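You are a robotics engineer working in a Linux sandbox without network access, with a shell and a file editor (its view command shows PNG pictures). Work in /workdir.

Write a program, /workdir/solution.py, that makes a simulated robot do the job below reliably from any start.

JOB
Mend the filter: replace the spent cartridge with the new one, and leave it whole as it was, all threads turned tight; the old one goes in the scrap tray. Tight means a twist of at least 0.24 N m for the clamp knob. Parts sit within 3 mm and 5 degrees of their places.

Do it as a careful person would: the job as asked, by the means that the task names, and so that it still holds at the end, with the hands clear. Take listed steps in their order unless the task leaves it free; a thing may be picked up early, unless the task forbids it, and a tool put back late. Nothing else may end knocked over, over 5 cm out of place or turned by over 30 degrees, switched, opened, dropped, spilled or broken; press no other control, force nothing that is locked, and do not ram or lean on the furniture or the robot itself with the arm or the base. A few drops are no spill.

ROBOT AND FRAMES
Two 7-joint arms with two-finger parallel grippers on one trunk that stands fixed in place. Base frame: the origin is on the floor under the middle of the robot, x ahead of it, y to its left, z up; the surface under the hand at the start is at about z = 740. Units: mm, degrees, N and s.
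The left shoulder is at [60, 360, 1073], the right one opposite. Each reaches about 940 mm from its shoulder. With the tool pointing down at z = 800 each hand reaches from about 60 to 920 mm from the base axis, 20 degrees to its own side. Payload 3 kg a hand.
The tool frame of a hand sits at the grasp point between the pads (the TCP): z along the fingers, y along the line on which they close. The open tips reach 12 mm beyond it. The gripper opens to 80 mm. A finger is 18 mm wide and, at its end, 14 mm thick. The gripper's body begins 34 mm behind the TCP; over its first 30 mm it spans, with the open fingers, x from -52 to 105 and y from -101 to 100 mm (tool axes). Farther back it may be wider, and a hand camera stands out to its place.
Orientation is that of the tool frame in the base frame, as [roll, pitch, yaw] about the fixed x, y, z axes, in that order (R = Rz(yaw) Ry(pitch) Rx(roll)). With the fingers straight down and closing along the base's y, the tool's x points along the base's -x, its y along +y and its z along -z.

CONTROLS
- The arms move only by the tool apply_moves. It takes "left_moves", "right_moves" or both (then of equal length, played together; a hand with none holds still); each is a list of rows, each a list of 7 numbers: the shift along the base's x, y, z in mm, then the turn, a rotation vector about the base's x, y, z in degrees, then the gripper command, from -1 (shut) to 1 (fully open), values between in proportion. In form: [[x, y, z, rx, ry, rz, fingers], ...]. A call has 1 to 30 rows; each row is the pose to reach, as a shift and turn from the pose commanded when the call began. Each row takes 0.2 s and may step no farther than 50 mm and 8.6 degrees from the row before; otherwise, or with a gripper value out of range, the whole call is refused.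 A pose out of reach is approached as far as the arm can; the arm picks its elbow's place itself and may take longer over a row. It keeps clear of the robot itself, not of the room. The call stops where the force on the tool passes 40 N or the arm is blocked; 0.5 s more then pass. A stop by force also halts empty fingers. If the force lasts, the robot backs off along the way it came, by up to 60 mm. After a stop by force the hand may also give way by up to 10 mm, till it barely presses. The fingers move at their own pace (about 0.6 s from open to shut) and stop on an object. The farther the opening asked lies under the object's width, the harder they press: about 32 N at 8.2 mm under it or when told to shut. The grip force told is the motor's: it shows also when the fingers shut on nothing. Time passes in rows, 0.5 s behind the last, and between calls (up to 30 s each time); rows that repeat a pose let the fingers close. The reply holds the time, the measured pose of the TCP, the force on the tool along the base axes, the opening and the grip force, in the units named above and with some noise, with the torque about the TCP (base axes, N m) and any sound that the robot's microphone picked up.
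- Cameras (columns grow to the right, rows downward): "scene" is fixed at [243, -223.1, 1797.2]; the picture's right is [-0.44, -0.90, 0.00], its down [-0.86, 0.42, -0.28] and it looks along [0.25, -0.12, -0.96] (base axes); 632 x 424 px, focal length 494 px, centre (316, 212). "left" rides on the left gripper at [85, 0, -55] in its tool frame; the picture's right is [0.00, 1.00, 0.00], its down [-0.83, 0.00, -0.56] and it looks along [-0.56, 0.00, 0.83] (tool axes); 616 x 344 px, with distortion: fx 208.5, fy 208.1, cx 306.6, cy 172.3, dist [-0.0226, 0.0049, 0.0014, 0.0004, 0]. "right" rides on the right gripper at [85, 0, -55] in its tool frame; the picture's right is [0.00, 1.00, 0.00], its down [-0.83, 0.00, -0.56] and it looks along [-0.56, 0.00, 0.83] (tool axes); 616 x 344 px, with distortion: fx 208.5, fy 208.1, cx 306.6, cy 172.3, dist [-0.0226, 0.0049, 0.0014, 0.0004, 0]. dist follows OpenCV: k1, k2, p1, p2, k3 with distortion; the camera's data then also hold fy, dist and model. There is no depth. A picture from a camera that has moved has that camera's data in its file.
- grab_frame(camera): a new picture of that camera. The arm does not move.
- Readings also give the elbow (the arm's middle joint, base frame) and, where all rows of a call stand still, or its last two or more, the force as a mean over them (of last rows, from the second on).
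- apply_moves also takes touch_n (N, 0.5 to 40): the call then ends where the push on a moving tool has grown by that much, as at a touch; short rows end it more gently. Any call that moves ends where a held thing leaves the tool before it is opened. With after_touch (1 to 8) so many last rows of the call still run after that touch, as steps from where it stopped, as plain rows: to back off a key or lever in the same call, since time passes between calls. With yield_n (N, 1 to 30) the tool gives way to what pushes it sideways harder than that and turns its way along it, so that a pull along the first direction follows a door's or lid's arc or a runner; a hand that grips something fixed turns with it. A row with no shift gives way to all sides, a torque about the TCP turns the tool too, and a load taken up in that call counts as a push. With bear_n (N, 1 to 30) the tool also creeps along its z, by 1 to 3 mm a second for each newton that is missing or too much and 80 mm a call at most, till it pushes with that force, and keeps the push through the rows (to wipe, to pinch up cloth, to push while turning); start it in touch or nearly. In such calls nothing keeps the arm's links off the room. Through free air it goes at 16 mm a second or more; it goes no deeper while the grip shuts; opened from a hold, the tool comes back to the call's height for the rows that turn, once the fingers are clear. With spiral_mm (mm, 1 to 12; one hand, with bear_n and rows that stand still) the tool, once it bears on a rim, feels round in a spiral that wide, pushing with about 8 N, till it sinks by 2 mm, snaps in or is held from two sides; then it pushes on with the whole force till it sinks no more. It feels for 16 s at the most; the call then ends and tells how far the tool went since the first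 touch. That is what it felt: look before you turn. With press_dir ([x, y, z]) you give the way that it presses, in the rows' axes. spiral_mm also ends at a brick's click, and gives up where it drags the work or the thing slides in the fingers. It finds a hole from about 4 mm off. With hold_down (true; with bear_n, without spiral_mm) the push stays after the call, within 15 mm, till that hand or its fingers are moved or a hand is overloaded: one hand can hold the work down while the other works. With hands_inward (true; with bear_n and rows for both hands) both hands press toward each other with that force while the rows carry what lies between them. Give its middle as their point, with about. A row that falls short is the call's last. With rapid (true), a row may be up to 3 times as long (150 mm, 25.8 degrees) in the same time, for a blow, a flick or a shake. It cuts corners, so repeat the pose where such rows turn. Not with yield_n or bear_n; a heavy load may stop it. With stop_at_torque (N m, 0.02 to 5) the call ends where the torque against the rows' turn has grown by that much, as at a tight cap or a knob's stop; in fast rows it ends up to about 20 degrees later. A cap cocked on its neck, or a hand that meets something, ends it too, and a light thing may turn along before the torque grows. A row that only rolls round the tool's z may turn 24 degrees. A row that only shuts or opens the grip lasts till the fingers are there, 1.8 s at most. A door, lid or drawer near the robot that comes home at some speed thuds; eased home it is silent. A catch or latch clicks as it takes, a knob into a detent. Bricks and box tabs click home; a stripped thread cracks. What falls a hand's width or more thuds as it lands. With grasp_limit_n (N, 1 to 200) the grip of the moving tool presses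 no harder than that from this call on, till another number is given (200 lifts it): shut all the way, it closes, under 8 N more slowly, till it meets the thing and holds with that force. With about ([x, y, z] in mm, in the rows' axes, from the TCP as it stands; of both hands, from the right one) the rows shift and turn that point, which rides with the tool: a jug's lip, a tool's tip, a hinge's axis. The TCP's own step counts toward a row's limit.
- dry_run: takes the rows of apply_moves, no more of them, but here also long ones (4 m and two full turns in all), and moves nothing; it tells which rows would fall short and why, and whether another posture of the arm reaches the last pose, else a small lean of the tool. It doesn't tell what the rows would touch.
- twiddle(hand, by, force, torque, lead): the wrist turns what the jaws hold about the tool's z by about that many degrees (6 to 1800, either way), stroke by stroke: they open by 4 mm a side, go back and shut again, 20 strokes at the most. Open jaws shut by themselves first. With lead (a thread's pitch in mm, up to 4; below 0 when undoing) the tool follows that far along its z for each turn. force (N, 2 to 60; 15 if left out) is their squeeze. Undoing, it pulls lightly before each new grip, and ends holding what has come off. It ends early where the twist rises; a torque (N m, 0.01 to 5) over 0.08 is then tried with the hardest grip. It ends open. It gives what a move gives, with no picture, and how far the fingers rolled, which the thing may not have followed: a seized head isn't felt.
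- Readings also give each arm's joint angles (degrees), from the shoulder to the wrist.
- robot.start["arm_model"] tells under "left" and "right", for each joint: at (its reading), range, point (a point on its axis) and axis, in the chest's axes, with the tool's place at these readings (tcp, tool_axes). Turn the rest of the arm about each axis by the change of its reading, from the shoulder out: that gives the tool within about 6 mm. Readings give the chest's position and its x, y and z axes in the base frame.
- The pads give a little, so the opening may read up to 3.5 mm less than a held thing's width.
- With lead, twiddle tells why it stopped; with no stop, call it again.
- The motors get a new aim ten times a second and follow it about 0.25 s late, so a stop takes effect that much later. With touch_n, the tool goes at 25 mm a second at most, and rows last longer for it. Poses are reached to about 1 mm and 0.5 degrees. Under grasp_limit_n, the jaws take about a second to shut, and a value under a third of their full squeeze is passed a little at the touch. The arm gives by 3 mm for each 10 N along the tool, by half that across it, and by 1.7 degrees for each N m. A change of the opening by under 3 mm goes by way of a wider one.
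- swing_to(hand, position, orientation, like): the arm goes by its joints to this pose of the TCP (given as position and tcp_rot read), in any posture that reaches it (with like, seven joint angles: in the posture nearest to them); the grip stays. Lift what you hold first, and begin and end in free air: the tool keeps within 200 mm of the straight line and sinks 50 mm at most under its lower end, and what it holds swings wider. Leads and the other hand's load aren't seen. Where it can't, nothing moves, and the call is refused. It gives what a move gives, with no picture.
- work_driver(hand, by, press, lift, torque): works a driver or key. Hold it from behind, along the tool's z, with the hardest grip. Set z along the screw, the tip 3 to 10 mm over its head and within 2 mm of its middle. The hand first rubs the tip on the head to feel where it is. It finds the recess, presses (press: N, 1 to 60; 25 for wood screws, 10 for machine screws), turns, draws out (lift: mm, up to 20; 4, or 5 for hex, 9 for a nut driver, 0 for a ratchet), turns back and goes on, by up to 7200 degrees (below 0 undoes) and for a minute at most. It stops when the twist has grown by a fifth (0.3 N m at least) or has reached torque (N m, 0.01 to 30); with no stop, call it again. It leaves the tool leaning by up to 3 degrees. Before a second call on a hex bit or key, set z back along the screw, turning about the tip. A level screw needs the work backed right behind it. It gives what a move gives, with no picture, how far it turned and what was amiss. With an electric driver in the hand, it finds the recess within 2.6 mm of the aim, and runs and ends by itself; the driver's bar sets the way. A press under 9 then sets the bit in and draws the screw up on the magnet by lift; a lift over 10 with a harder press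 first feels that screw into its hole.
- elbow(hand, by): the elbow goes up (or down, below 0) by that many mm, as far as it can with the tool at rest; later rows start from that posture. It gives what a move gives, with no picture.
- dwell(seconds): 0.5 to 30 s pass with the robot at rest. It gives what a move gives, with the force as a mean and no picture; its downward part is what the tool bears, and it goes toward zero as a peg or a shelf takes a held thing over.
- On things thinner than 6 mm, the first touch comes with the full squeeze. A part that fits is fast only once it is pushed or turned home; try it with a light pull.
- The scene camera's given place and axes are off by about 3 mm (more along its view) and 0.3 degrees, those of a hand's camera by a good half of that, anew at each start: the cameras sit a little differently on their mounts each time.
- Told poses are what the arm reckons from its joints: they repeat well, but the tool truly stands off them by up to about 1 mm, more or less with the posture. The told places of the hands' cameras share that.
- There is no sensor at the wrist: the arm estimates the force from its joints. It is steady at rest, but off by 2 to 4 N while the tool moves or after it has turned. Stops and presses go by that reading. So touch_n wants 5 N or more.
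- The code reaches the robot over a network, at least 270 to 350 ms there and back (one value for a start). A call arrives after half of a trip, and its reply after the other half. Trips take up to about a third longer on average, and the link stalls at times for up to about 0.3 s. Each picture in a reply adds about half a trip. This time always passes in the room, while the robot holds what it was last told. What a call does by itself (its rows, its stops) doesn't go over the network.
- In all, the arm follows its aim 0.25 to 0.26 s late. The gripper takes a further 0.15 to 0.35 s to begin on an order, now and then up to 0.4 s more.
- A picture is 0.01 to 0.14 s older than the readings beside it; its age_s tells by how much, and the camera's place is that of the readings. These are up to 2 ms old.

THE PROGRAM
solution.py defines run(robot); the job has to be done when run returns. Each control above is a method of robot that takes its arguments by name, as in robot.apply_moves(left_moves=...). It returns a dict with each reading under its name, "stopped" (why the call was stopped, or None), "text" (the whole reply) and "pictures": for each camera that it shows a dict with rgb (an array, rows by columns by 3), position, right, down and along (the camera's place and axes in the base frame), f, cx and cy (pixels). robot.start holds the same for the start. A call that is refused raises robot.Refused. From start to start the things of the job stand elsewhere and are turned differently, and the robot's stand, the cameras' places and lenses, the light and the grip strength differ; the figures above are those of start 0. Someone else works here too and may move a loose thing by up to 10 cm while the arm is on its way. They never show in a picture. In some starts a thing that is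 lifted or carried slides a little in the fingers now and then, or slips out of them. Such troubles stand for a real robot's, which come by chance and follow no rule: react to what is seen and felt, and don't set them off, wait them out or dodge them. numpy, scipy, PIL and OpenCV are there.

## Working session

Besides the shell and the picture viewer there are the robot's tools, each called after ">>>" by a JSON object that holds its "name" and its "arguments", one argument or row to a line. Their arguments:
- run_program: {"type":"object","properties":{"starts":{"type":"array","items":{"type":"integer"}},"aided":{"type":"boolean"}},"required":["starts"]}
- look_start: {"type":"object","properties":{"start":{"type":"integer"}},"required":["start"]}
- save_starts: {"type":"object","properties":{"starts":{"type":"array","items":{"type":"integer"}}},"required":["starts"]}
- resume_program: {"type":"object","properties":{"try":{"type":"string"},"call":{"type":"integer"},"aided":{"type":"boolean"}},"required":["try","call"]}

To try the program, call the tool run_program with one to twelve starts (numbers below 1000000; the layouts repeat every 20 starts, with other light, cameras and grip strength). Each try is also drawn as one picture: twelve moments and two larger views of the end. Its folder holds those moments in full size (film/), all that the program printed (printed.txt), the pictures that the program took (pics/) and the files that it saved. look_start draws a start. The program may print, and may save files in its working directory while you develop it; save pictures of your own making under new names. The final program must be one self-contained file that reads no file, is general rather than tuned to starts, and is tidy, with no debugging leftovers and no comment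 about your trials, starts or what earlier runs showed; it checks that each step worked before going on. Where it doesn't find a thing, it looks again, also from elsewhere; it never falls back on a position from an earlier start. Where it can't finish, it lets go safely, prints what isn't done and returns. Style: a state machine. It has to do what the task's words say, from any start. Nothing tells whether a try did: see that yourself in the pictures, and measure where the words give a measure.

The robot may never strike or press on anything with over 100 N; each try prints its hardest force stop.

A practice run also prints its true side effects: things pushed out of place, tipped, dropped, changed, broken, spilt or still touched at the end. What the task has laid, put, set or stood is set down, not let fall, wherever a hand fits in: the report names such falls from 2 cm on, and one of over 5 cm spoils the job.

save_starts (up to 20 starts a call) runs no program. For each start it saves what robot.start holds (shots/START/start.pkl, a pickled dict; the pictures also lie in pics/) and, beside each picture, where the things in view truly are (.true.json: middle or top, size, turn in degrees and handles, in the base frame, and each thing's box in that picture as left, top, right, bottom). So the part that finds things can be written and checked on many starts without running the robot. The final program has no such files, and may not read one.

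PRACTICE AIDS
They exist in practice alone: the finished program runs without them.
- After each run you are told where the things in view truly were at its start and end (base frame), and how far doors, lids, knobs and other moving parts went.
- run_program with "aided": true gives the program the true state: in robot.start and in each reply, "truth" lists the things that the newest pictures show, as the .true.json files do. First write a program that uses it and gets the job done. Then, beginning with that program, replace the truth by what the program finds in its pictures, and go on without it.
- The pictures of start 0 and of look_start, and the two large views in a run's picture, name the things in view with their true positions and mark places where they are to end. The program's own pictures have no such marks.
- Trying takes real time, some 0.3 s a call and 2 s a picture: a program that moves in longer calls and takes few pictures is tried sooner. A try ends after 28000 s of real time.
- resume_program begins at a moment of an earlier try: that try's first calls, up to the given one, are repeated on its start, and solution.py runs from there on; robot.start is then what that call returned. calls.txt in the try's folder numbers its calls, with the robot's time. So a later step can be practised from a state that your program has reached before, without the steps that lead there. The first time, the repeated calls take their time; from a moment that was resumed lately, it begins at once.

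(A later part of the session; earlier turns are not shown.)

```bash
cd /workdir && cat src/e_job.py
```

```text
# ---------------------------------------------------------------- the job

PLAN = ((KNOB, "bench"), (HOUSING, "bench"), (DISC, "bench"), (SPENT, "tray"),
        (NEW, "rod"), (DISC, "rod"), (HOUSING, "rod"), (KNOB, "rod"))
CLEAR_HEIGHT = BENCH + 205.0
STROKE = 252.0


class Job:
    """The state machine: each state is a method that returns the next one."""

    def __init__(self, robot):
        self.arm, self.idle_arm = Arm(robot, "right"), Arm(robot, "left")
        self.plan = list(PLAN)
        self.stack = [SPENT, DISC, HOUSING, KNOB]
        self.poses = {}         # of the parts that stand free
        self.yaws = {}          # of the hand as it set each part down
        self.in_hand = None     # pose of the held part in the tool's axes
        self.rod = self.tray = self.bench = self.spot = None
        self.threaded = True
        self.setbacks = {}

    # ---- what is known

    @property
    def part(self):
        return self.plan[0][0]

    @property
    def goal(self):
        return self.plan[0][1]

    def seated(self, part):
        return Pose(at(self.rod, BENCH + part.seat), UP)

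    def others(self, part=None):
        """Every part but the given one, with its pose."""
        known = {**{fitted: self.seated(fitted) for fitted in self.stack}, **self.poses}
        if self.arm.load:
            known[self.arm.load] = self.held_pose()
        return [(other, pose) for other, pose in known.items() if other != part]

    def held_pose(self):
        return Pose(self.arm.place + self.arm.axes @ self.in_hand.foot, self.arm.axes @ self.in_hand.axis)

    def setback(self, what, limit=4):
        """Count a step that did not work, and give up when it keeps failing."""
        print(what)
        self.setbacks[what] = self.setbacks.get(what, 0) + 1
        if self.setbacks[what] > limit:
            raise Stuck(what)

    # ---- room for the hand

    def obstacles(self, part):
        """Rows of x, y and top height for all that the hand must miss as it handles the part."""
        circle = np.array([[np.cos(a), np.sin(a), 0.0] for a in np.arange(12) * np.pi / 6])
        tray = lattice(np.linspace(-0.5, 0.5, 13), np.linspace(-0.5, 0.5, 9)) * TRAY_SIZE
        tray = self.tray[0] + tray[(np.abs(tray) > TRAY_SIZE / 2 - 1).any(1)] @ turn(UP * self.tray[1])[:2, :2].T
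        posts = [self.bench.posts, at(self.rod, ROD_TOP) + 5 * circle, np.c_[tray, np.full(len(tray), TRAY_RIM)]]
        for other, pose in self.others(part):
            for share in (0, 0.5, 1):
                bulge = UP * other.radius * np.sin(np.radians(pose.tilt))
                posts.append(pose.point(share * other.height) + bulge + other.radius * circle)
        return np.concatenate(posts)

    def best_yaw(self, part, place, posts, liked=0.0):
        """The yaw at which an upright hand has most room at a place, and that room."""
        posts = posts[np.linalg.norm(posts[:, :2] - place[:2], axis=1) < 190] - place
        boxes = (((-10, 10), part.radius + 26, -12.0), ((-13, 13), part.radius + 50, 10.0), ((-52, 105), 101, 34.0))
        choices = []
        for yaw in liked + spread(270, 15):
            if not -90 < yaw - self.arm.bearing(place) < 160:
                continue
            x, y, depth = (posts @ upright(yaw)).T
            room = 25.0
            for (back, front), width, underside in boxes:
                beside = np.hypot(np.maximum(np.maximum(back - x, x - front), 0), np.maximum(abs(y) - width, 0))
                room = np.min(np.maximum(beside, 2.5 * (underside + depth)), initial=room)
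            choices.append((room - 0.06 * abs(yaw - liked), yaw, room))
        return max(choices)[1:]

    def free_spot(self, part):
        """A bare place on the bench where the hand can set the part down and fetch it again."""
        posts = np.r_[self.obstacles(part), at(self.tray[0], TRAY_FLOOR + SPENT.height)
                      + lattice(spread(30, 15), spread(30, 15), [0.0])]
        cells, room = self.bench.cells[::3, ::3].reshape(-1, 2), self.bench.room[::3, ::3].ravel()
        reach = np.linalg.norm(cells - self.arm.shoulder, axis=1)
        fit = (room > part.radius + 12) & (reach > 330) & (reach < 760)
        cells, room, reach = cells[fit], room[fit], reach[fit]
        room = np.minimum(room, np.linalg.norm(cells[:, None] - posts[len(self.bench.posts):, :2], axis=-1).min(1))
        merit = (np.minimum(room, 75) - 0.15 * np.linalg.norm(cells - self.rod, axis=1)
                 - 0.5 * np.maximum(420 - reach, 0) - 0.5 * np.maximum(reach - 700, 0))
        best = (-np.inf, None)
        for i in np.argsort(-merit):
            if merit[i] + 4 * 25 <= best[0]:
                break
            _, hand_room = self.best_yaw(part, at(cells[i], BENCH + part.grip), posts)
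            if hand_room > 5 and room[i] > part.radius + 12 and merit[i] + 4 * hand_room > best[0]:
                best = (merit[i] + 4 * hand_room, cells[i])
        if best[1] is None:
            raise Stuck(f"there is no free place for the {part.name}")
        return best[1]

    # ---- moving and looking

    def go(self, place, axes=None):
        while not self.arm.move(place, axes):
            self.setback("the arm was stopped in free air", limit=2)
            self.arm.shift(UP * 20)

    def travel(self, xy, yaw=0.0, height=0.0):
        """Rise till hand and load are clear of everything, then cross to over a place."""
        clear = CLEAR_HEIGHT + max(12.0, self.in_hand.foot[2] if self.arm.load else 0.0)
        if self.arm.aim[2] < clear - 5:
            self.go(at(self.arm.aim, clear))
        self.go(at(xy, max(clear, height)), upright(yaw))

    def wide_views(self, around):
        """Pictures from high over several places near one."""
        for offset in ((-115, 160), (-115, -110), (-20, 30), (-170, 30), (-100, 280)):
            self.travel(np.maximum(around + offset, (310, -550)), height=BENCH + 390)
            yield self.arm.look()

    def spot_part(self, view, part, around, reach, fallen=False):
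        """Look for a free part in a view and note its pose; True if it is there."""
        floor = TRAY_FLOOR if in_rectangle(around[:2] - self.tray[0], self.tray[1], TRAY_SIZE) else BENCH
        pose, score = locate(view, part, around, reach, floor, fallen, self.others(part))
        if score > (0.5 if reach > 30 else 0.35):
            self.poses[part] = pose
            return True
        return False

    def follow_tray(self, view):
        """Note where the tray now is, looking from elsewhere if need be; True if it has moved."""
        before = self.tray[0]
        for view in chain([view], self.wide_views(self.rod)):
            tray = locate_tray([view], before, 150, self.others())
            if tray:
                self.tray = tray
                return np.linalg.norm(tray[0] - before) > 12
        raise Stuck("the scrap tray is not to be seen")

    def follow_parts(self, view):
        """Find again the free parts that the view shows to be gone from their places."""
        for part, pose in list(self.poses.items()):
            in_sight = trace(view, part, pose, self.others(part))[3].sum() / outline(part, pose, view.eye)[2].sum()
            middle = pose.point(part.height / 2)
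            if in_sight > 0.8 and not self.spot_part(view, part, middle, 0, pose.tilt > 45):
                self.search(part, middle, [view])

    def search(self, part, around, views=()):
        self.poses.pop(part, None)
        for view in chain(views, self.wide_views(self.rod)):
            if self.spot_part(view, part, around, 130) or self.spot_part(view, part, around, 400, fallen=True):
                return
        raise Stuck(f"the {part.name} is not to be seen")

    def measure_hold(self):
        """Look how the held part sits in the fingers now; returns the view."""
        view = self.arm.look()
        pose, share = locate_held(view, self.part, self.in_hand)
        if share > 0.25:
            self.in_hand = pose
        return view

    def bring_foot(self, place, yaw):
        """Move the held part's foot to a place, with the part upright."""
        axes = upright(yaw)
        axes = Rotation.align_vectors([UP], [axes @ self.in_hand.axis])[0].as_matrix() @ axes
        self.go(place - axes @ self.in_hand.foot, axes)

    def let_go(self):
        part, self.arm.load = self.arm.load, None
        self.arm.fingers(2 * part.radius + 20)

    # ---- states

    def find_filter(self):
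        """Park the left arm and find the filter."""
        views = [self.arm.first_view(), self.idle_arm.first_view()]
        self.idle_arm.move(at(self.idle_arm.aim, BENCH + 470))
        if not self.idle_arm.move(at((340, 470), BENCH + 470)):
            raise Stuck("the left arm cannot be parked")
        middle = self.arm.shoulder + (480, 100)
        for view in chain(views, self.wide_views(middle)):
            pose, score = locate(view, CLOSED, middle, 350, BENCH + CLOSED.seat)
            if score > 0.58:
                self.rod = pose.foot[:2]
                return self.survey
        raise Stuck("the filter is not to be seen")

    def survey(self):
        """Find the new cartridge and the tray, and map the bench."""
        views = []
        for view in self.wide_views(self.rod):
            views.append(view)
            pose, score = locate(view, CLOSED, self.rod, 30, BENCH + CLOSED.seat)
            if score > 0.5:
                self.rod = pose.foot[:2]
            self.tray = locate_tray(views, self.rod, 350, self.others())
            if self.tray and len(views) > 1:
                pose, score = max((locate(v, NEW, self.rod, 400, others=self.others()) for v in views[-2:]),
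                                  key=lambda found: found[1])
                if score > 0.55:
                    self.poses[NEW] = pose
                    self.bench = BenchMap(views, self.rod, self.tray, self.others())
                    return self.calibrate
        raise Stuck("the new cartridge or the scrap tray is not to be seen")

    def calibrate(self):
        """Look at the filter from all round, for the rod's axis and the camera's true seat."""
        views = []
        for yaw, height in ((0, 260), (150, 215), (40, 215), (-80, 215)):
            self.go(at(self.rod, BENCH + height))
            self.arm.roll(self.arm.wrist + yaw)
            views.append(self.arm.look())
            pose, score = locate(views[-1], CLOSED, self.rod, 10, BENCH + CLOSED.seat)
            if score < 0.35:
                self.setback("the filter is not clear in the picture", limit=2)
                return self.calibrate
            views[-1].seen_at = pose.foot[:2]
        rows = np.concatenate([np.c_[np.eye(2), -view.hand[1][:2, :2]] for view in views])
        rough = np.linalg.lstsq(rows, np.concatenate([view.seen_at for view in views]), rcond=None)[0]

        def model(numbers):
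            axis = turn([*numbers[7:], 0.0]) @ UP
            pose = Pose(at(numbers, ROD_TOP) - axis * (ROD_TOP - BENCH - CLOSED.seat), axis)
            return [(view.remounted(numbers[2:7]), CLOSED, pose, ()) for view in views]

        numbers, share = fit_edges(model, [*rough, 0, 0, 0, 0, 0], (3, 3, 2, 2, 1.5, 0.7, 0.7, 0.15, 0.15),
                                   (4.0, 3.0, 2.0, 2.0, 1.5, 1.5))
        if share < 0.35:
            self.setback("the filter is not clear in the picture", limit=2)
            return self.calibrate
        self.rod, self.arm.mount_error = numbers[:2], numbers[2:7]
        return self.take

    def take(self):
        """Close the fingers on the next part, wherever it is."""
        part = self.part
        self.arm.opening = min(2 * part.radius + 20, 80.0)
        if part in self.stack:
            place = self.seated(part).point(part.grip)
            self.travel(place)
            self.go(at(place, max(place[2] + 20, ROD_TOP - 10)))
        else:
            place = self.approach(part)
            if place is None:
                return self.take
        if self.arm.feel(place[2] - self.arm.aim[2], step=4.0, force=7.0) and self.arm.place[2] > place[2] + 2:
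            self.setback(f"the fingers met something on the way to the {part.name}")
            return self.take
        self.arm.fingers(0)
        if abs(self.arm.gap + 0.8 - 2 * part.radius) > 3:
            self.arm.fingers(2 * part.radius + 20)
            self.setback(f"the fingers missed the {part.name}")
            return self.take
        self.in_hand = Pose(UP * (part.grip + self.arm.place[2] - place[2]), -UP)
        return self.unscrew if part == KNOB and self.threaded else self.lift

    def approach(self, part):
        """Bring the open fingers just over a free part; returns where to grip, or None if it has moved."""
        place = self.poses[part].point(part.grip)
        yaw, _ = self.best_yaw(part, place, self.obstacles(part), self.yaws.get(part, 0.0))
        self.travel(place, yaw)
        for hover in (45.0, 20.0):
            view = self.arm.look()
            if not self.spot_part(view, part, place, 0):
                self.search(part, place, [view])
            if hover > 30:
                self.follow_parts(view)
            place = self.poses[part].point(part.grip)
            if (np.linalg.norm((place - self.arm.aim)[:2]) > 15
                    or self.best_yaw(part, place, self.obstacles(part), yaw)[0] != yaw):
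                self.setback(f"things near the {part.name} have moved", limit=6)
                return None
            self.go(at(place, max(place[2], self.poses[part].point(part.height)[2]) + hover))
        return place

    def unscrew(self):
        """Undo the knob stroke by stroke till a light pull lifts it."""
        for _ in range(14):
            self.arm.fingers(2 * KNOB.radius + 11)
            self.arm.roll(self.arm.wrist - 88)
            self.arm.fingers(0)
            height = self.arm.aim[2] + PITCH * STROKE / 360
            self.arm.roll(STROKE, PITCH * STROKE / 360)
            if not self.arm.feel(4.0, step=1.5):
                self.threaded = False
                return self.lift
            self.go(at(self.rod, height))
        raise Stuck("the clamp knob does not come off")

    def lift(self):
        """Take the gripped part straight up, clear of the rod."""
        part = self.arm.load = self.part
        self.poses.pop(part, None)
        if part in self.stack:
            self.stack.remove(part)
            if not self.arm.move(self.arm.aim + UP * (CLEAR_HEIGHT - self.held_pose().foot[2]), step=20.0):
                raise Stuck(f"the {part.name} does not come off the rod")
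        return {"rod": self.fit, "bench": self.put_on_bench, "tray": self.put_in_tray}[self.goal]

    def put_on_bench(self):
        """Carry the held part to a free place."""
        part = self.part
        spot = self.free_spot(part)
        place = at(spot, BENCH + part.grip)
        yaw, room = self.best_yaw(part, place, self.obstacles(part))
        self.travel(spot, yaw)
        view = self.measure_hold()
        self.follow_parts(view)
        self.tray = locate_tray([view], self.tray[0], 120, self.others()) or self.tray
        new_yaw, new_room = self.best_yaw(part, place, self.obstacles(part), yaw)
        if new_room < min(room, 15) - 3:
            self.setback("the chosen place is no longer free")
            return self.put_on_bench
        self.spot = at(spot, BENCH), new_yaw
        return self.set_down

    def put_in_tray(self):
        """Carry the held part over the middle of the tray."""
        for _ in range(4):
            yaw, _ = self.best_yaw(self.part, at(self.tray[0], TRAY_FLOOR + self.part.grip), self.obstacles(self.part))
            self.travel(self.tray[0], yaw)
            view = self.measure_hold()
            self.follow_parts(view)
            if not self.follow_tray(view):
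                break
        self.spot = at(self.tray[0], TRAY_FLOOR), yaw
        return self.set_down

    def set_down(self):
        """Lower the held part till it stands, let go and see that it is there."""
        part, (spot, yaw) = self.part, self.spot
        self.travel(spot, yaw)
        self.bring_foot(spot + UP * 15, yaw)
        self.arm.feel(-20.0)
        if abs(self.held_pose().foot[2] - spot[2]) > 4:
            self.measure_hold()
        if self.held_pose().foot[2] > spot[2] + 4:
            self.setback(f"the {part.name} did not come down to its place")
            return self.lift
        self.let_go()
        self.go(self.arm.aim + UP * 70)
        self.yaws[part] = yaw
        if not self.spot_part(self.arm.look(), part, spot, 10):
            self.search(part, spot)
        return self.next_step

    def fit(self):
        """Lower the held part over the rod onto its seat."""
        part = self.part
        rest = ROD_TOP - 5 if part == KNOB else BENCH + part.seat
        self.travel(self.rod)
        height = ROD_TOP + 6
        for attempt in range(6):
            self.measure_hold()
            self.bring_foot(at(self.rod, height), 0.0)
            for stop, step in ((ROD_TOP - 4, 1.5), (rest + 28, 5.0), (rest - 4, 2.0)):
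                if height > stop + 2 and self.arm.feel(stop - height, step):
                    break
                height = min(height, stop)
            if self.held_pose().foot[2] > rest + 1.8 and attempt % 2:
                self.arm.play(np.zeros((3, 6)), bear_n=6, spiral_mm=4)
                self.arm.aim, self.arm.aim_axes = self.arm.place, self.arm.axes
                self.arm.feel(rest - 4 - self.held_pose().foot[2], 3.0, force=8.0)
            if self.held_pose().foot[2] < rest + 1.8:
                return self.screw_on if part == KNOB else self.check_seat
            print(f"the {part.name} caught on its way down")
            self.arm.shift(UP * 5)
            height = self.held_pose().foot[2]
        raise Stuck(f"the {part.name} does not go onto the rod")

    def seat_error(self, part, pose):
        """From over the rod: how far the part stands off the given pose, or infinity if it isn't seen."""
        self.travel(self.rod)
        found, score = refine(self.arm.look(), part, pose, sink=3.0)
        return np.linalg.norm(found.foot - pose.foot) if score > 0.3 else np.inf

    def check_seat(self):
        """Let go of the fitted part and see that it sits in its place."""
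        part = self.part
        self.let_go()
        self.stack.append(part)
        if self.seat_error(part, self.seated(part)) > 2.8:
            self.setback(f"the {part.name} is not on its seat", limit=2)
            return self.take
        return self.next_step

    def screw_on(self):
        """Start the knob on the thread and run it down with a light grip."""
        self.arm.load = None
        self.stack.append(KNOB)
        top = self.arm.aim[2]
        drop = self.held_pose().foot[2] - self.seated(KNOB).foot[2]
        for stroke in range(int(7.0 / PITCH * 360 / STROKE)):
            self.arm.fingers(2 * KNOB.radius + 11)
            self.arm.roll(self.arm.wrist + STROKE - 88)
            self.arm.fingers(0, squeeze=14)
            if not self.arm.roll(-STROKE, -PITCH * STROKE / 360 - (0.8 if stroke == 0 else 0), grasp_limit_n=14, stop_at_torque=0.6):
                break
        self.threaded = True
        return self.tighten

    def tighten(self):
        """Turn the knob till the twist is well over what is asked."""
        self.arm.fingers(2 * KNOB.radius + 11)
        self.arm.roll(self.arm.wrist + 60)
        for _ in range(4):
            stopped = self.arm.call("twiddle", hand="right", by=720, force=30, torque=0.4, lead=PITCH)
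            self.arm.aim, self.arm.aim_axes = self.arm.place, self.arm.axes
            if stopped and "torque" in stopped:
                break
        self.arm.opening = 60.0
        if self.seat_error(CLOSED, self.seated(CLOSED)) > 2 or self.seat_error(KNOB, self.seated(KNOB)) > 2:
            raise Stuck("the clamp knob is not home")
        return self.next_step

    def next_step(self):
        self.plan.pop(0)
        return self.take if self.plan else self.finish

    def finish(self):
        self.travel(self.rod + (-60, 0), height=BENCH + 350)
        print("done")

    def recover(self):
        part, self.arm.load = self.arm.load, None
        around = self.held_pose().foot
        self.setback(f"the {part.name} slipped out of the fingers")
        self.arm.fingers(80)
        self.travel(around)
        view = self.arm.look()
        if np.linalg.norm(around[:2] - self.rod) < 15 and refine(view, part, self.seated(part), sink=3.0)[1] > 0.4:
            self.stack.append(part)
            return self.take
        self.search(part, around, [view])
        if self.poses[part].tilt > 45:
            raise Stuck(f"the {part.name} lies on its side")
        return self.take

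    def run(self):
        state = self.find_filter
        while state:
            try:
                state = state()
            except Dropped:
                state = self.recover
            except Stuck as reason:
                print("not done:", reason)
                state = None


def run(robot):
    Job(robot).run()
```

```bash
cd /workdir && cat src/b_view.py src/c_find.py; cat work/debug.py; cat build.sh
```

```text
# ---------------------------------------------------------------- geometry

def turn(vector):
    """Rotation matrix of a rotation vector."""
    return Rotation.from_rotvec(vector, degrees=True).as_matrix()


def unit(vector):
    return vector / (np.linalg.norm(vector, axis=-1, keepdims=True) + 1e-12)


def upright(yaw=0.0):
    """Tool axes with the fingers down; at yaw 0 the camera is on the robot's side."""
    return turn(UP * yaw) @ np.diag([-1.0, 1.0, -1.0])


def at(xy, z):
    return np.array([xy[0], xy[1], z], float)


def lattice(*axes):
    """Every combination of the given values, one a row."""
    return np.stack(np.meshgrid(*axes, indexing="ij"), -1).reshape(-1, len(axes))


def spread(reach, step):
    return np.arange(-(reach // step), reach // step + 1) * float(step)


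@dataclass
class Pose:
    """Where a part is: the middle of its foot and the way from foot to top."""
    foot: np.ndarray
    axis: np.ndarray

    def point(self, height):
        return self.foot + height * self.axis

    @property
    def tilt(self):
        return np.degrees(np.arccos(np.clip(self.axis[2], -1.0, 1.0)))


# ---------------------------------------------------------------- pictures

class View:
    """A picture with its camera; `hand` (place, axes, opening) masks the fingers in it."""

    def __init__(self, picture, hand):
        self.rgb = picture["rgb"].astype(np.float32)
        self.eye = np.array(picture["position"], float)
        self.axes = np.array([picture["right"], picture["down"], picture["along"]], float)
        self.focal = np.array([picture["f"], picture.get("fy", picture["f"])])
        self.centre = np.array([picture["cx"], picture["cy"]], float)
        self.dist = np.array(picture.get("dist", np.zeros(5)), float)
        self.hand = hand
        self.clear = np.zeros(self.rgb.shape[:2], np.float32)
        self.clear[3:-5, 3:-3] = 1.0
        self._mask_fingers(*hand)

    def remounted(self, error):
        """The view with its camera moved by error[:3] in the tool's axes, its centre by error[3:] pixels."""
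        view = copy(self)
        view.eye, view.centre = self.eye + self.hand[1] @ error[:3], self.centre + error[3:]
        return view

    def _mask_fingers(self, place, axes, gap):
        tip = list(product((-10, 10), (-0.5, 16), (-12, 13)))
        shank = list(product((-11, 11), (3, 18), (-10,))) + list(product((-13, 13), (6, 42), (-40,)))
        for side, corners in product((-1, 1), (tip, shank)):
            points = (np.array(corners, float) + [0, gap / 2, 0]) * [1, side, 1]
            pixels = self.project(place + points @ axes.T).round().astype(np.int32)
            cv2.fillConvexPoly(self.clear, cv2.convexHull(pixels), 0.0)

    def project(self, points):
        local = (points - self.eye) @ self.axes.T
        depth = np.maximum(local[..., 2], 1.0)
        x, y = np.clip(local[..., 0] / depth, -3, 3), np.clip(local[..., 1] / depth, -3, 3)
        k1, k2, p1, p2, k3 = self.dist
        r2 = np.minimum(x * x + y * y, 4.0)
        gain = 1 + r2 * (k1 + r2 * (k2 + r2 * k3))
        bent = np.stack([x * gain + 2 * p1 * x * y + p2 * (r2 + 2 * x * x),
                         y * gain + 2 * p2 * x * y + p1 * (r2 + 2 * y * y)], -1)
        return bent * self.focal + self.centre

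    @staticmethod
    def read(image, pixels):
        """The image's values at pixels of shape (rows, columns, 2); 0 outside it."""
        pixels = pixels.astype(np.float32)
        return np.concatenate([cv2.remap(image, pixels[i:i + 30000], None, cv2.INTER_LINEAR)
                               for i in range(0, len(pixels), 30000)])

    @cached_property
    def tones(self):
        """Brightness and two colour differences."""
        mix = np.array([[0.33, 0.34, 0.33], [0.7, -0.7, 0.0], [0.5, 0.5, -1.0]], np.float32)
        return cv2.GaussianBlur(self.rgb, (0, 0), 0.7) @ mix.T

    @cached_property
    def level(self):
        """The step in tone, per pixel, that counts as a clear edge at each place."""
        return 1.5 + 0.03 * cv2.GaussianBlur(self.tones[..., 0], (0, 0), 2.0)

    @cached_property
    def slopes(self):
        gx = cv2.Scharr(self.tones, cv2.CV_32F, 1, 0) / 32
        gy = cv2.Scharr(self.tones, cv2.CV_32F, 0, 1) / 32
        products = np.stack([(gx * gx).sum(-1), (gx * gy).sum(-1), (gy * gy).sum(-1)], -1)
        return products / self.level[..., None] ** 2

    @cached_property
    def chroma(self):
        """Logs of red over green, of blue over green, and of green."""
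        logs = np.log(cv2.GaussianBlur(self.rgb, (0, 0), 0.9) + 4)
        return np.dstack([logs[..., 0] - logs[..., 1], logs[..., 2] - logs[..., 1], logs[..., 1]])

    @cached_property
    def wood(self):
        """The chroma of the bench top, the brightest warm surface of any size."""
        red, blue, light = self.chroma[::4, ::4].reshape(-1, 3).T
        merit = np.clip(red - blue, 0, 0.45) * np.exp(light) * (red < 0.35)
        return np.median(np.c_[red, blue, light][merit >= np.percentile(merit, 88)], 0)

    @cached_property
    def colours(self):
        """For each colour's name, an image of how well the pixels show it, from 0 to 1."""
        def ramp(value, none, full):
            return np.clip((value - none) / (full - none), 0, 1).astype(np.float32)

        red, blue, _ = np.moveaxis(self.chroma, -1, 0)
        redder, bluer, lighter = np.moveaxis(self.chroma - self.wood, -1, 0)
        grey = ramp(redder - bluer, -0.08, -0.2) * ramp(blue - red, 0.2, 0.1)
        return {
            "blue": ramp(blue - red, 0.03, 0.15),
            "red": ramp(red, 0.3, 0.45) * ramp(red + 2 * blue, -0.1, 0.15),
            "orange": ramp(redder, 0.15, 0.3) * ramp(red + 2 * blue, 0.1, -0.2),
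            "brown": ramp(redder, 0.1, 0.2) * ramp(red + 2 * blue, 0.2, -0.1) * ramp(lighter, -0.3, -0.6),
            "white": grey * ramp(lighter, -1.0, -0.6),
            "black": grey * ramp(lighter, -0.45, -0.8),
            "wood": (1 - ramp(redder - bluer, -0.13, -0.23)) * ramp(abs(redder - 0.03), 0.2, 0.12)
            * ramp(bluer, -0.45, -0.3) * ramp(lighter, -1.3, -1.0),
        }

    def edge_support(self, pixels, normals):
        """From 0 to 1: how clearly an edge runs across each normal."""
        xx, xy, yy = np.moveaxis(self.read(self.slopes, pixels), -1, 0)
        nx, ny = normals[..., 0], normals[..., 1]
        across = xx * nx * nx + 2 * xy * nx * ny + yy * ny * ny
        strength = np.maximum(across - 4 * (xx + yy - across), 0)
        return strength / (strength + 1)

    def nearest_edges(self, pixels, normals, reach):
        """Way along each normal to the edge near it, in pixels, and that edge's weight."""
        steps = spread(reach + 0.75, 0.25)
        profile = self.read(self.tones, pixels[:, None] + steps[:, None] * normals[:, None])
        slope = ndimage.gaussian_filter1d(profile, 2.0, axis=1, order=1, mode="nearest")
        slope = 4 * np.linalg.norm(slope, axis=-1) / (self.read(self.level, pixels[:, None]) + 1e-3)
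        before, here, after = slope[:, :-2], slope[:, 1:-1], slope[:, 2:]
        peaks = (here > before) & (here >= after)
        merit = peaks * here / (here + 2) * np.exp(-(steps[1:-1] / reach) ** 2)
        best = np.arange(len(pixels)), merit.argmax(1)
        bend = np.minimum(before[best] - 2 * here[best] + after[best], -1e-6)
        way = steps[1:-1][best[1]] + 0.125 * np.clip((before[best] - after[best]) / bend, -1, 1)
        support = self.edge_support((pixels + way[:, None] * normals)[None], normals)[0]
        return way, support * peaks[best]


def crossing(part, starts, ways):
    """For lines in the part's own axes: where each enters and leaves each drum."""
    a = (ways[:, :2] ** 2).sum(1) + 1e-9
    b = (starts[:, :2] * ways[:, :2]).sum(1)
    rise = np.where(np.abs(ways[:, 2]) < 1e-6, 1e-6, ways[:, 2])
    for radius, low, high in part.drums:
        root = np.sqrt(np.maximum(b * b - a * ((starts[:, :2] ** 2).sum(1) - (radius - 0.1) ** 2), 0))
        ends = np.sort([(low + 0.1 - starts[:, 2]) / rise, (high - 0.1 - starts[:, 2]) / rise], 0)
        yield np.maximum((-b - root) / a, ends[0]), np.minimum((-b + root) / a, ends[1])


def part_axes(pose, eye):
    """Rows: toward the eye, sideways, and along the part."""
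    side = unit(np.cross(pose.axis, eye - pose.foot + 1e-6))
    return np.array([np.cross(side, pose.axis), side, pose.axis])


def hides(part, pose, eye, points):
    """Which of the points lie behind the part, seen from the eye."""
    frame = part_axes(pose, eye)
    lines = (points - pose.foot) @ frame.T, unit(eye - points) @ frame.T
    return np.any([leave > np.maximum(enter, 0) for enter, leave in crossing(part, *lines)], 0)


def outline(part, pose, eye):
    """Points on the part's rims and flanks, the edges' directions there, and which can be seen."""
    frame = part_axes(pose, eye)
    distance, _, eye_height = frame @ (eye - pose.foot)
    points, runs, shown = [], [], []

    def arc(radius, height, start, end, count, visible):
        angle = start + (end - start) * (np.arange(count) + 0.5) / count
        points.append(np.c_[radius * np.cos(angle), radius * np.sin(angle), np.full(count, height)])
        runs.append(np.c_[-np.sin(angle), np.cos(angle), np.zeros(count)])
        shown.append(np.full(count, visible))

    for radius, low, high in part.drums:
        half = np.arccos(min(radius / distance, 1.0))
        for height, facing in ((low, eye_height < low), (high, eye_height > high)):
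            crisp = not facing or part in (NEW, SPENT)
            arc(radius, height, -half, half, int(radius * 0.8), half > 0.2 and crisp)
            arc(radius, height, half, 2 * np.pi - half, int(radius * 1.4), facing)
        heights = np.arange(low + 2, high, 5.0)
        for angle in (-half, half):
            points.append(np.outer(heights, UP) + [radius * np.cos(angle), radius * np.sin(angle), 0])
            runs.append(np.tile(UP, (len(heights), 1)))
            shown.append(np.full(len(heights), half > 0.5))
    sunk = 0.2 * part.bore
    height = part.height - sunk if eye_height > part.height / 2 else sunk
    arc(part.bore, height, 0, 2 * np.pi, 14, False)
    points, shown = pose.foot + np.concatenate(points) @ frame, np.concatenate(shown)
    shown &= ~hides(part, pose, eye, points)
    shown[-14:] = part.bore > 0 and abs(eye_height - part.height / 2) > part.height / 2 + 0.5 * distance
    return points, np.concatenate(runs) @ frame, shown


def trace(view, part, pose, others=()):
    """The part's outline in a view: points, pixels, normals, and which of them are in plain sight."""
    points, runs, shown = outline(part, pose, view.eye)
    pixels = view.project(points)
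    normals = unit(view.project(points + 0.1 * runs) - pixels)[:, ::-1] * [1, -1]
    shown &= view.read(view.clear, pixels[None])[0] > 0.99
    for other, other_pose in others:
        shown &= ~hides(other, other_pose, view.eye, points)
    return points, pixels, normals, shown


def fit_edges(model, guess, doubt, reaches=(3.0, 2.0, 1.5, 1.5)):
    """Adjust numbers till outlines lie on edges; returns them with the share of outline matched.

    model(numbers) lists (view, part, pose, others in front); doubt is the guess's spread.
    """
    guess = np.array(guess, float)
    numbers, prior, share = guess.copy(), np.diag(1 / np.square(doubt)), 0.0
    for reach in reaches:
        nudged = [model(numbers + 0.01 * step) for step in np.eye(len(numbers))]
        slopes, ways, weights = [], [], []
        for i, (view, part, pose, others) in enumerate(model(numbers)):
            _, pixels, normals, shown = trace(view, part, pose, others)
            if shown.sum() < 8:
                continue
            moved = [v.project(outline(q, p, v.eye)[0]) for v, q, p, _ in (n[i] for n in nudged)]
            slopes.append(((np.array(moved) - pixels) * normals).sum(-1).T[shown] / 0.01)
            way, weight = view.nearest_edges(pixels[shown], normals[shown], reach)
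            ways.append(way)
            weights.append(weight)
        if not ways:
            return numbers, 0.0
        slopes, ways, weights = map(np.concatenate, (slopes, ways, weights))
        change = np.zeros(len(numbers))
        for scale in (reach, reach / 2, reach / 4, reach / 4):
            trust = 2 * weights / (1 + ((ways - slopes @ change) / scale) ** 2) ** 2
            change = np.linalg.solve((slopes.T * trust) @ slopes + prior,
                                     (slopes.T * trust) @ ways + prior @ (guess - numbers))
        numbers += change
        share = np.mean(weights * np.exp(-((ways - slopes @ change) / 1.2) ** 2))
    return numbers, share


# ---------------------------------------------------------------- finding things

def likeness(view, part, pose, shifts, others=()):
    """From 0 to 1, for each shift of the pose: how well outline and colour agree with the view."""
    angle = np.arange(10) * np.pi / 5
    if abs(pose.axis[2]) > 0.7:
        top = pose.point(part.height * (pose.axis[2] > 0))
        lit = top + 0.7 * part.radius * np.c_[np.cos(angle), np.sin(angle), 0 * angle]
    else:
        lit = pose.point(np.linspace(0.4, 0.85, 10)[:, None] * part.height) + 0.6 * part.radius * UP
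    spots = np.r_[lit, pose.point(np.linspace(0.1, 0.7, 10)[:, None] * part.height)]
    pixels = view.project(spots + shifts[:, None])
    seen = view.read(view.clear, pixels)
    shade = view.read(view.colours[part.colour], pixels) * seen
    if shade.sum(1).max() < 3:
        return np.zeros(len(shifts))
    for other, other_pose in others:
        seen *= ~hides(other, other_pose, view.eye, spots)
    colour = ((shade * seen).reshape(-1, 2, 10).sum(2) / np.maximum(seen.reshape(-1, 2, 10).sum(2), 4)).max(1)
    points, _, normals, shown = trace(view, part, pose, others)
    if colour.max() < 0.35 or shown.sum() < 16:
        return np.zeros(len(shifts))
    support = view.edge_support(view.project(points[shown] + shifts[:, None]), normals[shown])
    return support.sum(1) / (shown.sum() + 4) * np.clip((colour - 0.2) / 0.4, 0, 1)


def resting_poses(part, fallen):
    """The ways in which the part can rest with its middle over the origin."""
    poses = [Pose(np.zeros(3), UP)]
    if fallen:
        for heading in np.radians(np.arange(0, 180 if part.bore else 360, 6 if part.height > 50 else 15)):
            axis = np.array([np.cos(heading), np.sin(heading), 0.0])
            poses.append(Pose(UP * part.radius - axis * part.height / 2, axis))
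    return poses


def refine(view, part, pose, others=(), sink=0.01):
    """The pose fitted to the view's edges, and its likeness; `sink` is the doubt about its height."""
    middle = pose.point(part.height / 2)

    def posed(numbers):
        axis = turn(UP * numbers[3]) @ pose.axis
        return Pose(middle + numbers[:3] - axis * part.height / 2, axis)

    numbers, _ = fit_edges(lambda n: [(view, part, posed(n), others)], np.zeros(4), (4, 4, sink, 6))
    return posed(numbers), likeness(view, part, posed(numbers), np.zeros((1, 3)), others)[0]


def locate(view, part, around, reach, floor=BENCH, fallen=False, others=()):
    """The likeliest pose of a part that rests on `floor` within reach of a place, and its likeness."""
    count = int(np.clip(14 * view.focal[0] / np.linalg.norm(view.eye - at(around, floor + part.height)), 6, 20))
    fine = ((np.arange(count) + 0.5) / count - 0.5) * 20
    shifts, found = lattice(fine, fine, [0.0]), []
    tiles = lattice(spread(reach + 10, 20), spread(reach + 10, 20), [0.0])
    tiles = at(around, floor) + tiles[np.linalg.norm(tiles, axis=1) < reach + 15]
    for rest in resting_poses(part, fallen):
        marks = rest.point(np.array([[0.3], [0.6], [1.0]]) * part.height)
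        probes = (marks[:, None] + lattice(spread(14, 7), spread(14, 7), [0.0])).reshape(-1, 3)
        hopeful = view.read(view.colours[part.colour], view.project(tiles[:, None] + probes)).mean(1) > 0.12
        for tile in tiles[hopeful]:
            scores = likeness(view, part, Pose(tile + rest.foot, rest.axis), shifts, others)
            found.append((Pose(tile + rest.foot + shifts[scores.argmax()], rest.axis), scores.max()))
    found = [refine(view, part, pose, others) for pose, score in sorted(found, key=lambda f: -f[1])[:5] if score > 0.1]
    return max(found, key=lambda f: f[1], default=(None, 0.0))


def locate_held(view, part, expected):
    """The pose of a held part in the tool's axes, and the share of its outline that was matched.

    The pads centre it, so it can only have slid along them or swung between them.
    """
    place, axes, _ = view.hand
    pivot = min(part.grip, part.height - 4)

    def in_tool(numbers):
        axis = turn([numbers[4], numbers[2], 0.0]) @ expected.axis
        return Pose(expected.point(pivot) + [numbers[0], numbers[3], numbers[1]] - pivot * axis, axis)

    def in_room(numbers):
        pose = in_tool(numbers)
        return Pose(place + axes @ pose.foot, axes @ pose.axis)

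    slides, found = lattice(spread(12, 1), [0.0], np.arange(-6.0, 17.0)), []
    for swing in spread(24, 1.5 if part.height > 50 else 4):
        points, _, normals, shown = trace(view, part, in_room([0, 0, swing, 0, 0]))
        scores = view.edge_support(view.project(points[shown] + (slides @ axes.T)[:, None]), normals[shown]).mean(1)
        scores -= 0.004 * (np.linalg.norm(slides, axis=1) + abs(swing))
        found.append((scores.max(), [*slides[scores.argmax(), ::2], swing, 0, 0]))
    numbers, share = fit_edges(lambda n: [(view, part, in_room(n), ())], max(found)[1], (2, 2, 3, 0.3, 0.5))
    return in_tool(numbers), share


def plan_view(view, cells, height, others):
    """Pixels of a grid of places at one height, and which of them the view shows."""
    points = np.dstack([cells, np.full(cells.shape[:2], height)])
    pixels = view.project(points)
    seen = view.read(view.clear, pixels) > 0.99
    for part, pose in others:
        for nudge in np.array([[3, 3, 0], [3, -3, 0], [-3, 0, 0]]):
            seen &= ~hides(part, Pose(pose.foot + nudge, pose.axis), view.eye, points.reshape(-1, 3)).reshape(seen.shape)
    return pixels, seen


def grid(around, reach, step):
    xs, ys = around[0] + spread(reach[0], step), around[1] + spread(reach[1], step)
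    return lattice(xs, ys).reshape(len(xs), len(ys), 2)


def in_rectangle(places, heading, size):
    return (np.abs(places @ turn(UP * heading)[:2, :2]) <= size / 2).all(-1)


def locate_tray(views, around, reach, others):
    """Middle and heading of the red tray, or None."""
    cells = grid(around, (reach + 90, reach + 90), 3)
    votes, counts = np.zeros((2, *cells.shape[:2]), np.float32)
    for view in views:
        pixels, seen = plan_view(view, cells, TRAY_RIM - 5, others)
        votes += seen * (2 * view.read(view.colours["red"], pixels) - 1)
        counts += seen
    best, tray = 0.4, None
    for heading in range(0, 180, 5):
        shape = in_rectangle(grid((0, 0), (93, 93), 3), heading, TRAY_SIZE).astype(np.float32)
        cover = cv2.filter2D(votes / np.maximum(counts, 1), -1, shape / shape.sum(), borderType=cv2.BORDER_CONSTANT)
        if cover.max() > best:
            best, tray = cover.max(), (cells[cover > cover.max() - 0.01].mean(0), heading)
    return tray


class BenchMap:
    """Where the bench is bare, and how high the things on the rest of it may be."""
    STEP = 4.0

    def __init__(self, views, rod, tray, others):
        self.cells = grid(rod, (360, 520), self.STEP)
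        votes, counts = np.zeros((2, *self.cells.shape[:2]))
        for view in views:
            pixels, seen = plan_view(view, self.cells, BENCH, others)
            smooth = view.slopes[..., 0] + view.slopes[..., 2] < 2.0
            votes += seen * view.read(view.colours["wood"] * smooth, pixels)
            counts += seen
        patches, _ = ndimage.label(ndimage.binary_opening(votes > 0.5 * counts, iterations=2))
        near = np.linalg.norm(self.cells - rod, axis=-1) < 180
        bare = patches == 1 + np.bincount(patches[near], minlength=2)[1:].argmax()
        self.room = ndimage.distance_transform_edt(bare) * self.STEP
        front = np.median(bare.argmax(0)[near.any(0)])
        floor = (np.arange(len(bare)) < front)[:, None] & ~bare & (np.cumsum(bare.any(0)) > 0)
        low = (np.linalg.norm(self.cells - rod, axis=-1) < 90) | in_rectangle(self.cells - tray[0], tray[1], TRAY_SIZE + 40)
        for part, pose in others:
            low |= np.linalg.norm(self.cells - pose.foot[:2], axis=-1) < part.radius + 12
        inside = ndimage.distance_transform_edt(~(bare | floor | low)) * self.STEP
        tops = BENCH + 35 + 4 * np.maximum(inside - 20, 0)
        keep = ~(bare | floor | low) & (inside < 100)
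        keep[1::2] = keep[:, 1::2] = False
        base = rod + lattice(spread(60, 10), spread(60, 10))
        base = base[np.linalg.norm(base - rod, axis=1) < 68]
        self.posts = np.r_[np.c_[self.cells[keep], tops[keep]], np.c_[base, np.full(len(base), BENCH + HOUSING.seat)]]



# ======== development logging only ========
import functools as _ft, traceback as _tb
np.set_printoptions(precision=2, suppress=True, linewidth=200)
_LOG = []
_NAMES = {'clamp knob': 'clamp knob', 'housing': 'filter housing', 'pressure disc': 'pressure disc', 'spent cartridge': 'spent cartridge', 'new cartridge': 'new cartridge', 'closed filter': 'filter housing'}
_S = {'truth': [], 't': 0, 'n': 0, 'pic': 0}
def _log(*a): _LOG.append('%3d %5.1f ' % (_S['n'], _S['t']) + ' '.join(str(x) for x in a))
def _true(part):
    for t in _S['truth']:
        if t['name'] == _NAMES[part.name]: return 'TRUE %s foot %s tilt %s' % (t['centre'], t['foot_top_z'][0], t['tilt'])
    return ''
_print = print
def print(*a): _log('PRINT', *a); _print(*a)
class _Robot:
    def __init__(s, r): s.r = r; s.start = r.start; s.Refused = r.Refused; _S['truth'] = r.start.get('truth', [])
    def __getattr__(s, name):
        def f(**kw):
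            rep = getattr(s.r, name)(**kw)
            _S['n'] += 1; _S['t'] = rep.get('time', _S['t']); _S['truth'] = rep.get('truth', _S['truth'])
            if name == 'grab_frame': _S['pic'] += 1; _log('  pic #%d' % _S['pic'])
            elif 'right_position' in rep:
                k = 'left' if 'left_moves' in kw or kw.get('hand') == 'left' else 'right'
                extra = [x[:110] for x in rep['text'].split('\n') if not x.startswith(('left', 'right', 'chest', 'time'))]
                rows = kw.get(k + '_moves')
                job = _S.get('job'); held = job and job.arm.load
                _log('  mv', name if not rows else '%d' % len(rows), k[0], rep[k + '_position'], rep[k + '_tcp_rot'], 'F', rep[k + '_force'], 'gap', rep[k + '_finger_gap'], rep[k + '_gripper_force'], 'q', [round(q) for q in rep[k + '_joint angles']], 'el', round(rep[k + '_elbow'][1]), ' | '.join(extra).replace("(right hand): the force on the tool changed by as much as was asked; the commanded pose now", "TOUCH"), _true(held) if held else '')
            return rep
        return f
def _wrap(name, fmt):
    f = globals()[name]
    def g(*a, **k):
        r = f(*a, **k); _log(' ', name, fmt(r, *a, **k)); return r
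    globals()[name] = g
_wrap('locate', lambda r, v, part, around, reach, *a, **k: '%s reach %d -> %s %.2f %s' % (part.name, reach, r[0] and '%s %s' % (r[0].foot, r[0].axis), r[1], _true(part)))
def _fh(r, v, part, *a):
    p, R, _ = v.hand
    return '%s foot %s swing %.1f roll %.1f share %.2f centre %s %s' % (part.name, r[0].foot, np.degrees(np.arctan2(r[0].axis[0], -r[0].axis[2])), np.degrees(np.arcsin(r[0].axis[1])), r[1], p + R @ r[0].point(part.height / 2), _true(part))
_wrap('locate_held', _fh)
_wrap('locate_tray', lambda r, *a, **k: '%s %s' % (r, [(t['top'], t['yaw']) for t in _S['truth'] if t['name'] == 'scrap tray' and 'top' in t]))
def _wrapm(name, show=False):
    f = getattr(Job, name)
    @_ft.wraps(f)
    def g(self, *a, **k):
        _S['job'] = self
        if not show: _log('STATE', name, self.plan and (self.part.name, self.goal))
        r = f(self, *a, **k)
        if show: _log(' ', name, r)
        if name == 'calibrate': _log('  CAL', self.rod, self.arm.mount_error, _true(CLOSED))
        return r
    setattr(Job, name, g)
for _n in 'find_filter survey calibrate take unscrew lift put_on_bench put_in_tray set_down fit check_seat screw_on start_thread run_down tighten finish recover stand_up take_fallen inspect give_up turn_over'.split():
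    if hasattr(Job, _n): _wrapm(_n)
for _n in 'free_spot seat_error'.split():
    if hasattr(Job, _n): _wrapm(_n, True)
_run = run
def run(robot):
    try:
        _run(_Robot(robot))
    except Exception:
        print(_tb.format_exc())
    finally:
        open('log.txt', 'w').write('\n'.join(_LOG) + '\n')
#!/bin/bash
cd /workdir
if [ "$1" = final ]; then cat src/*.py > solution.py; else cat src/*.py work/debug.py $1 > solution.py; fi
python3 -c "import solution" && date
```

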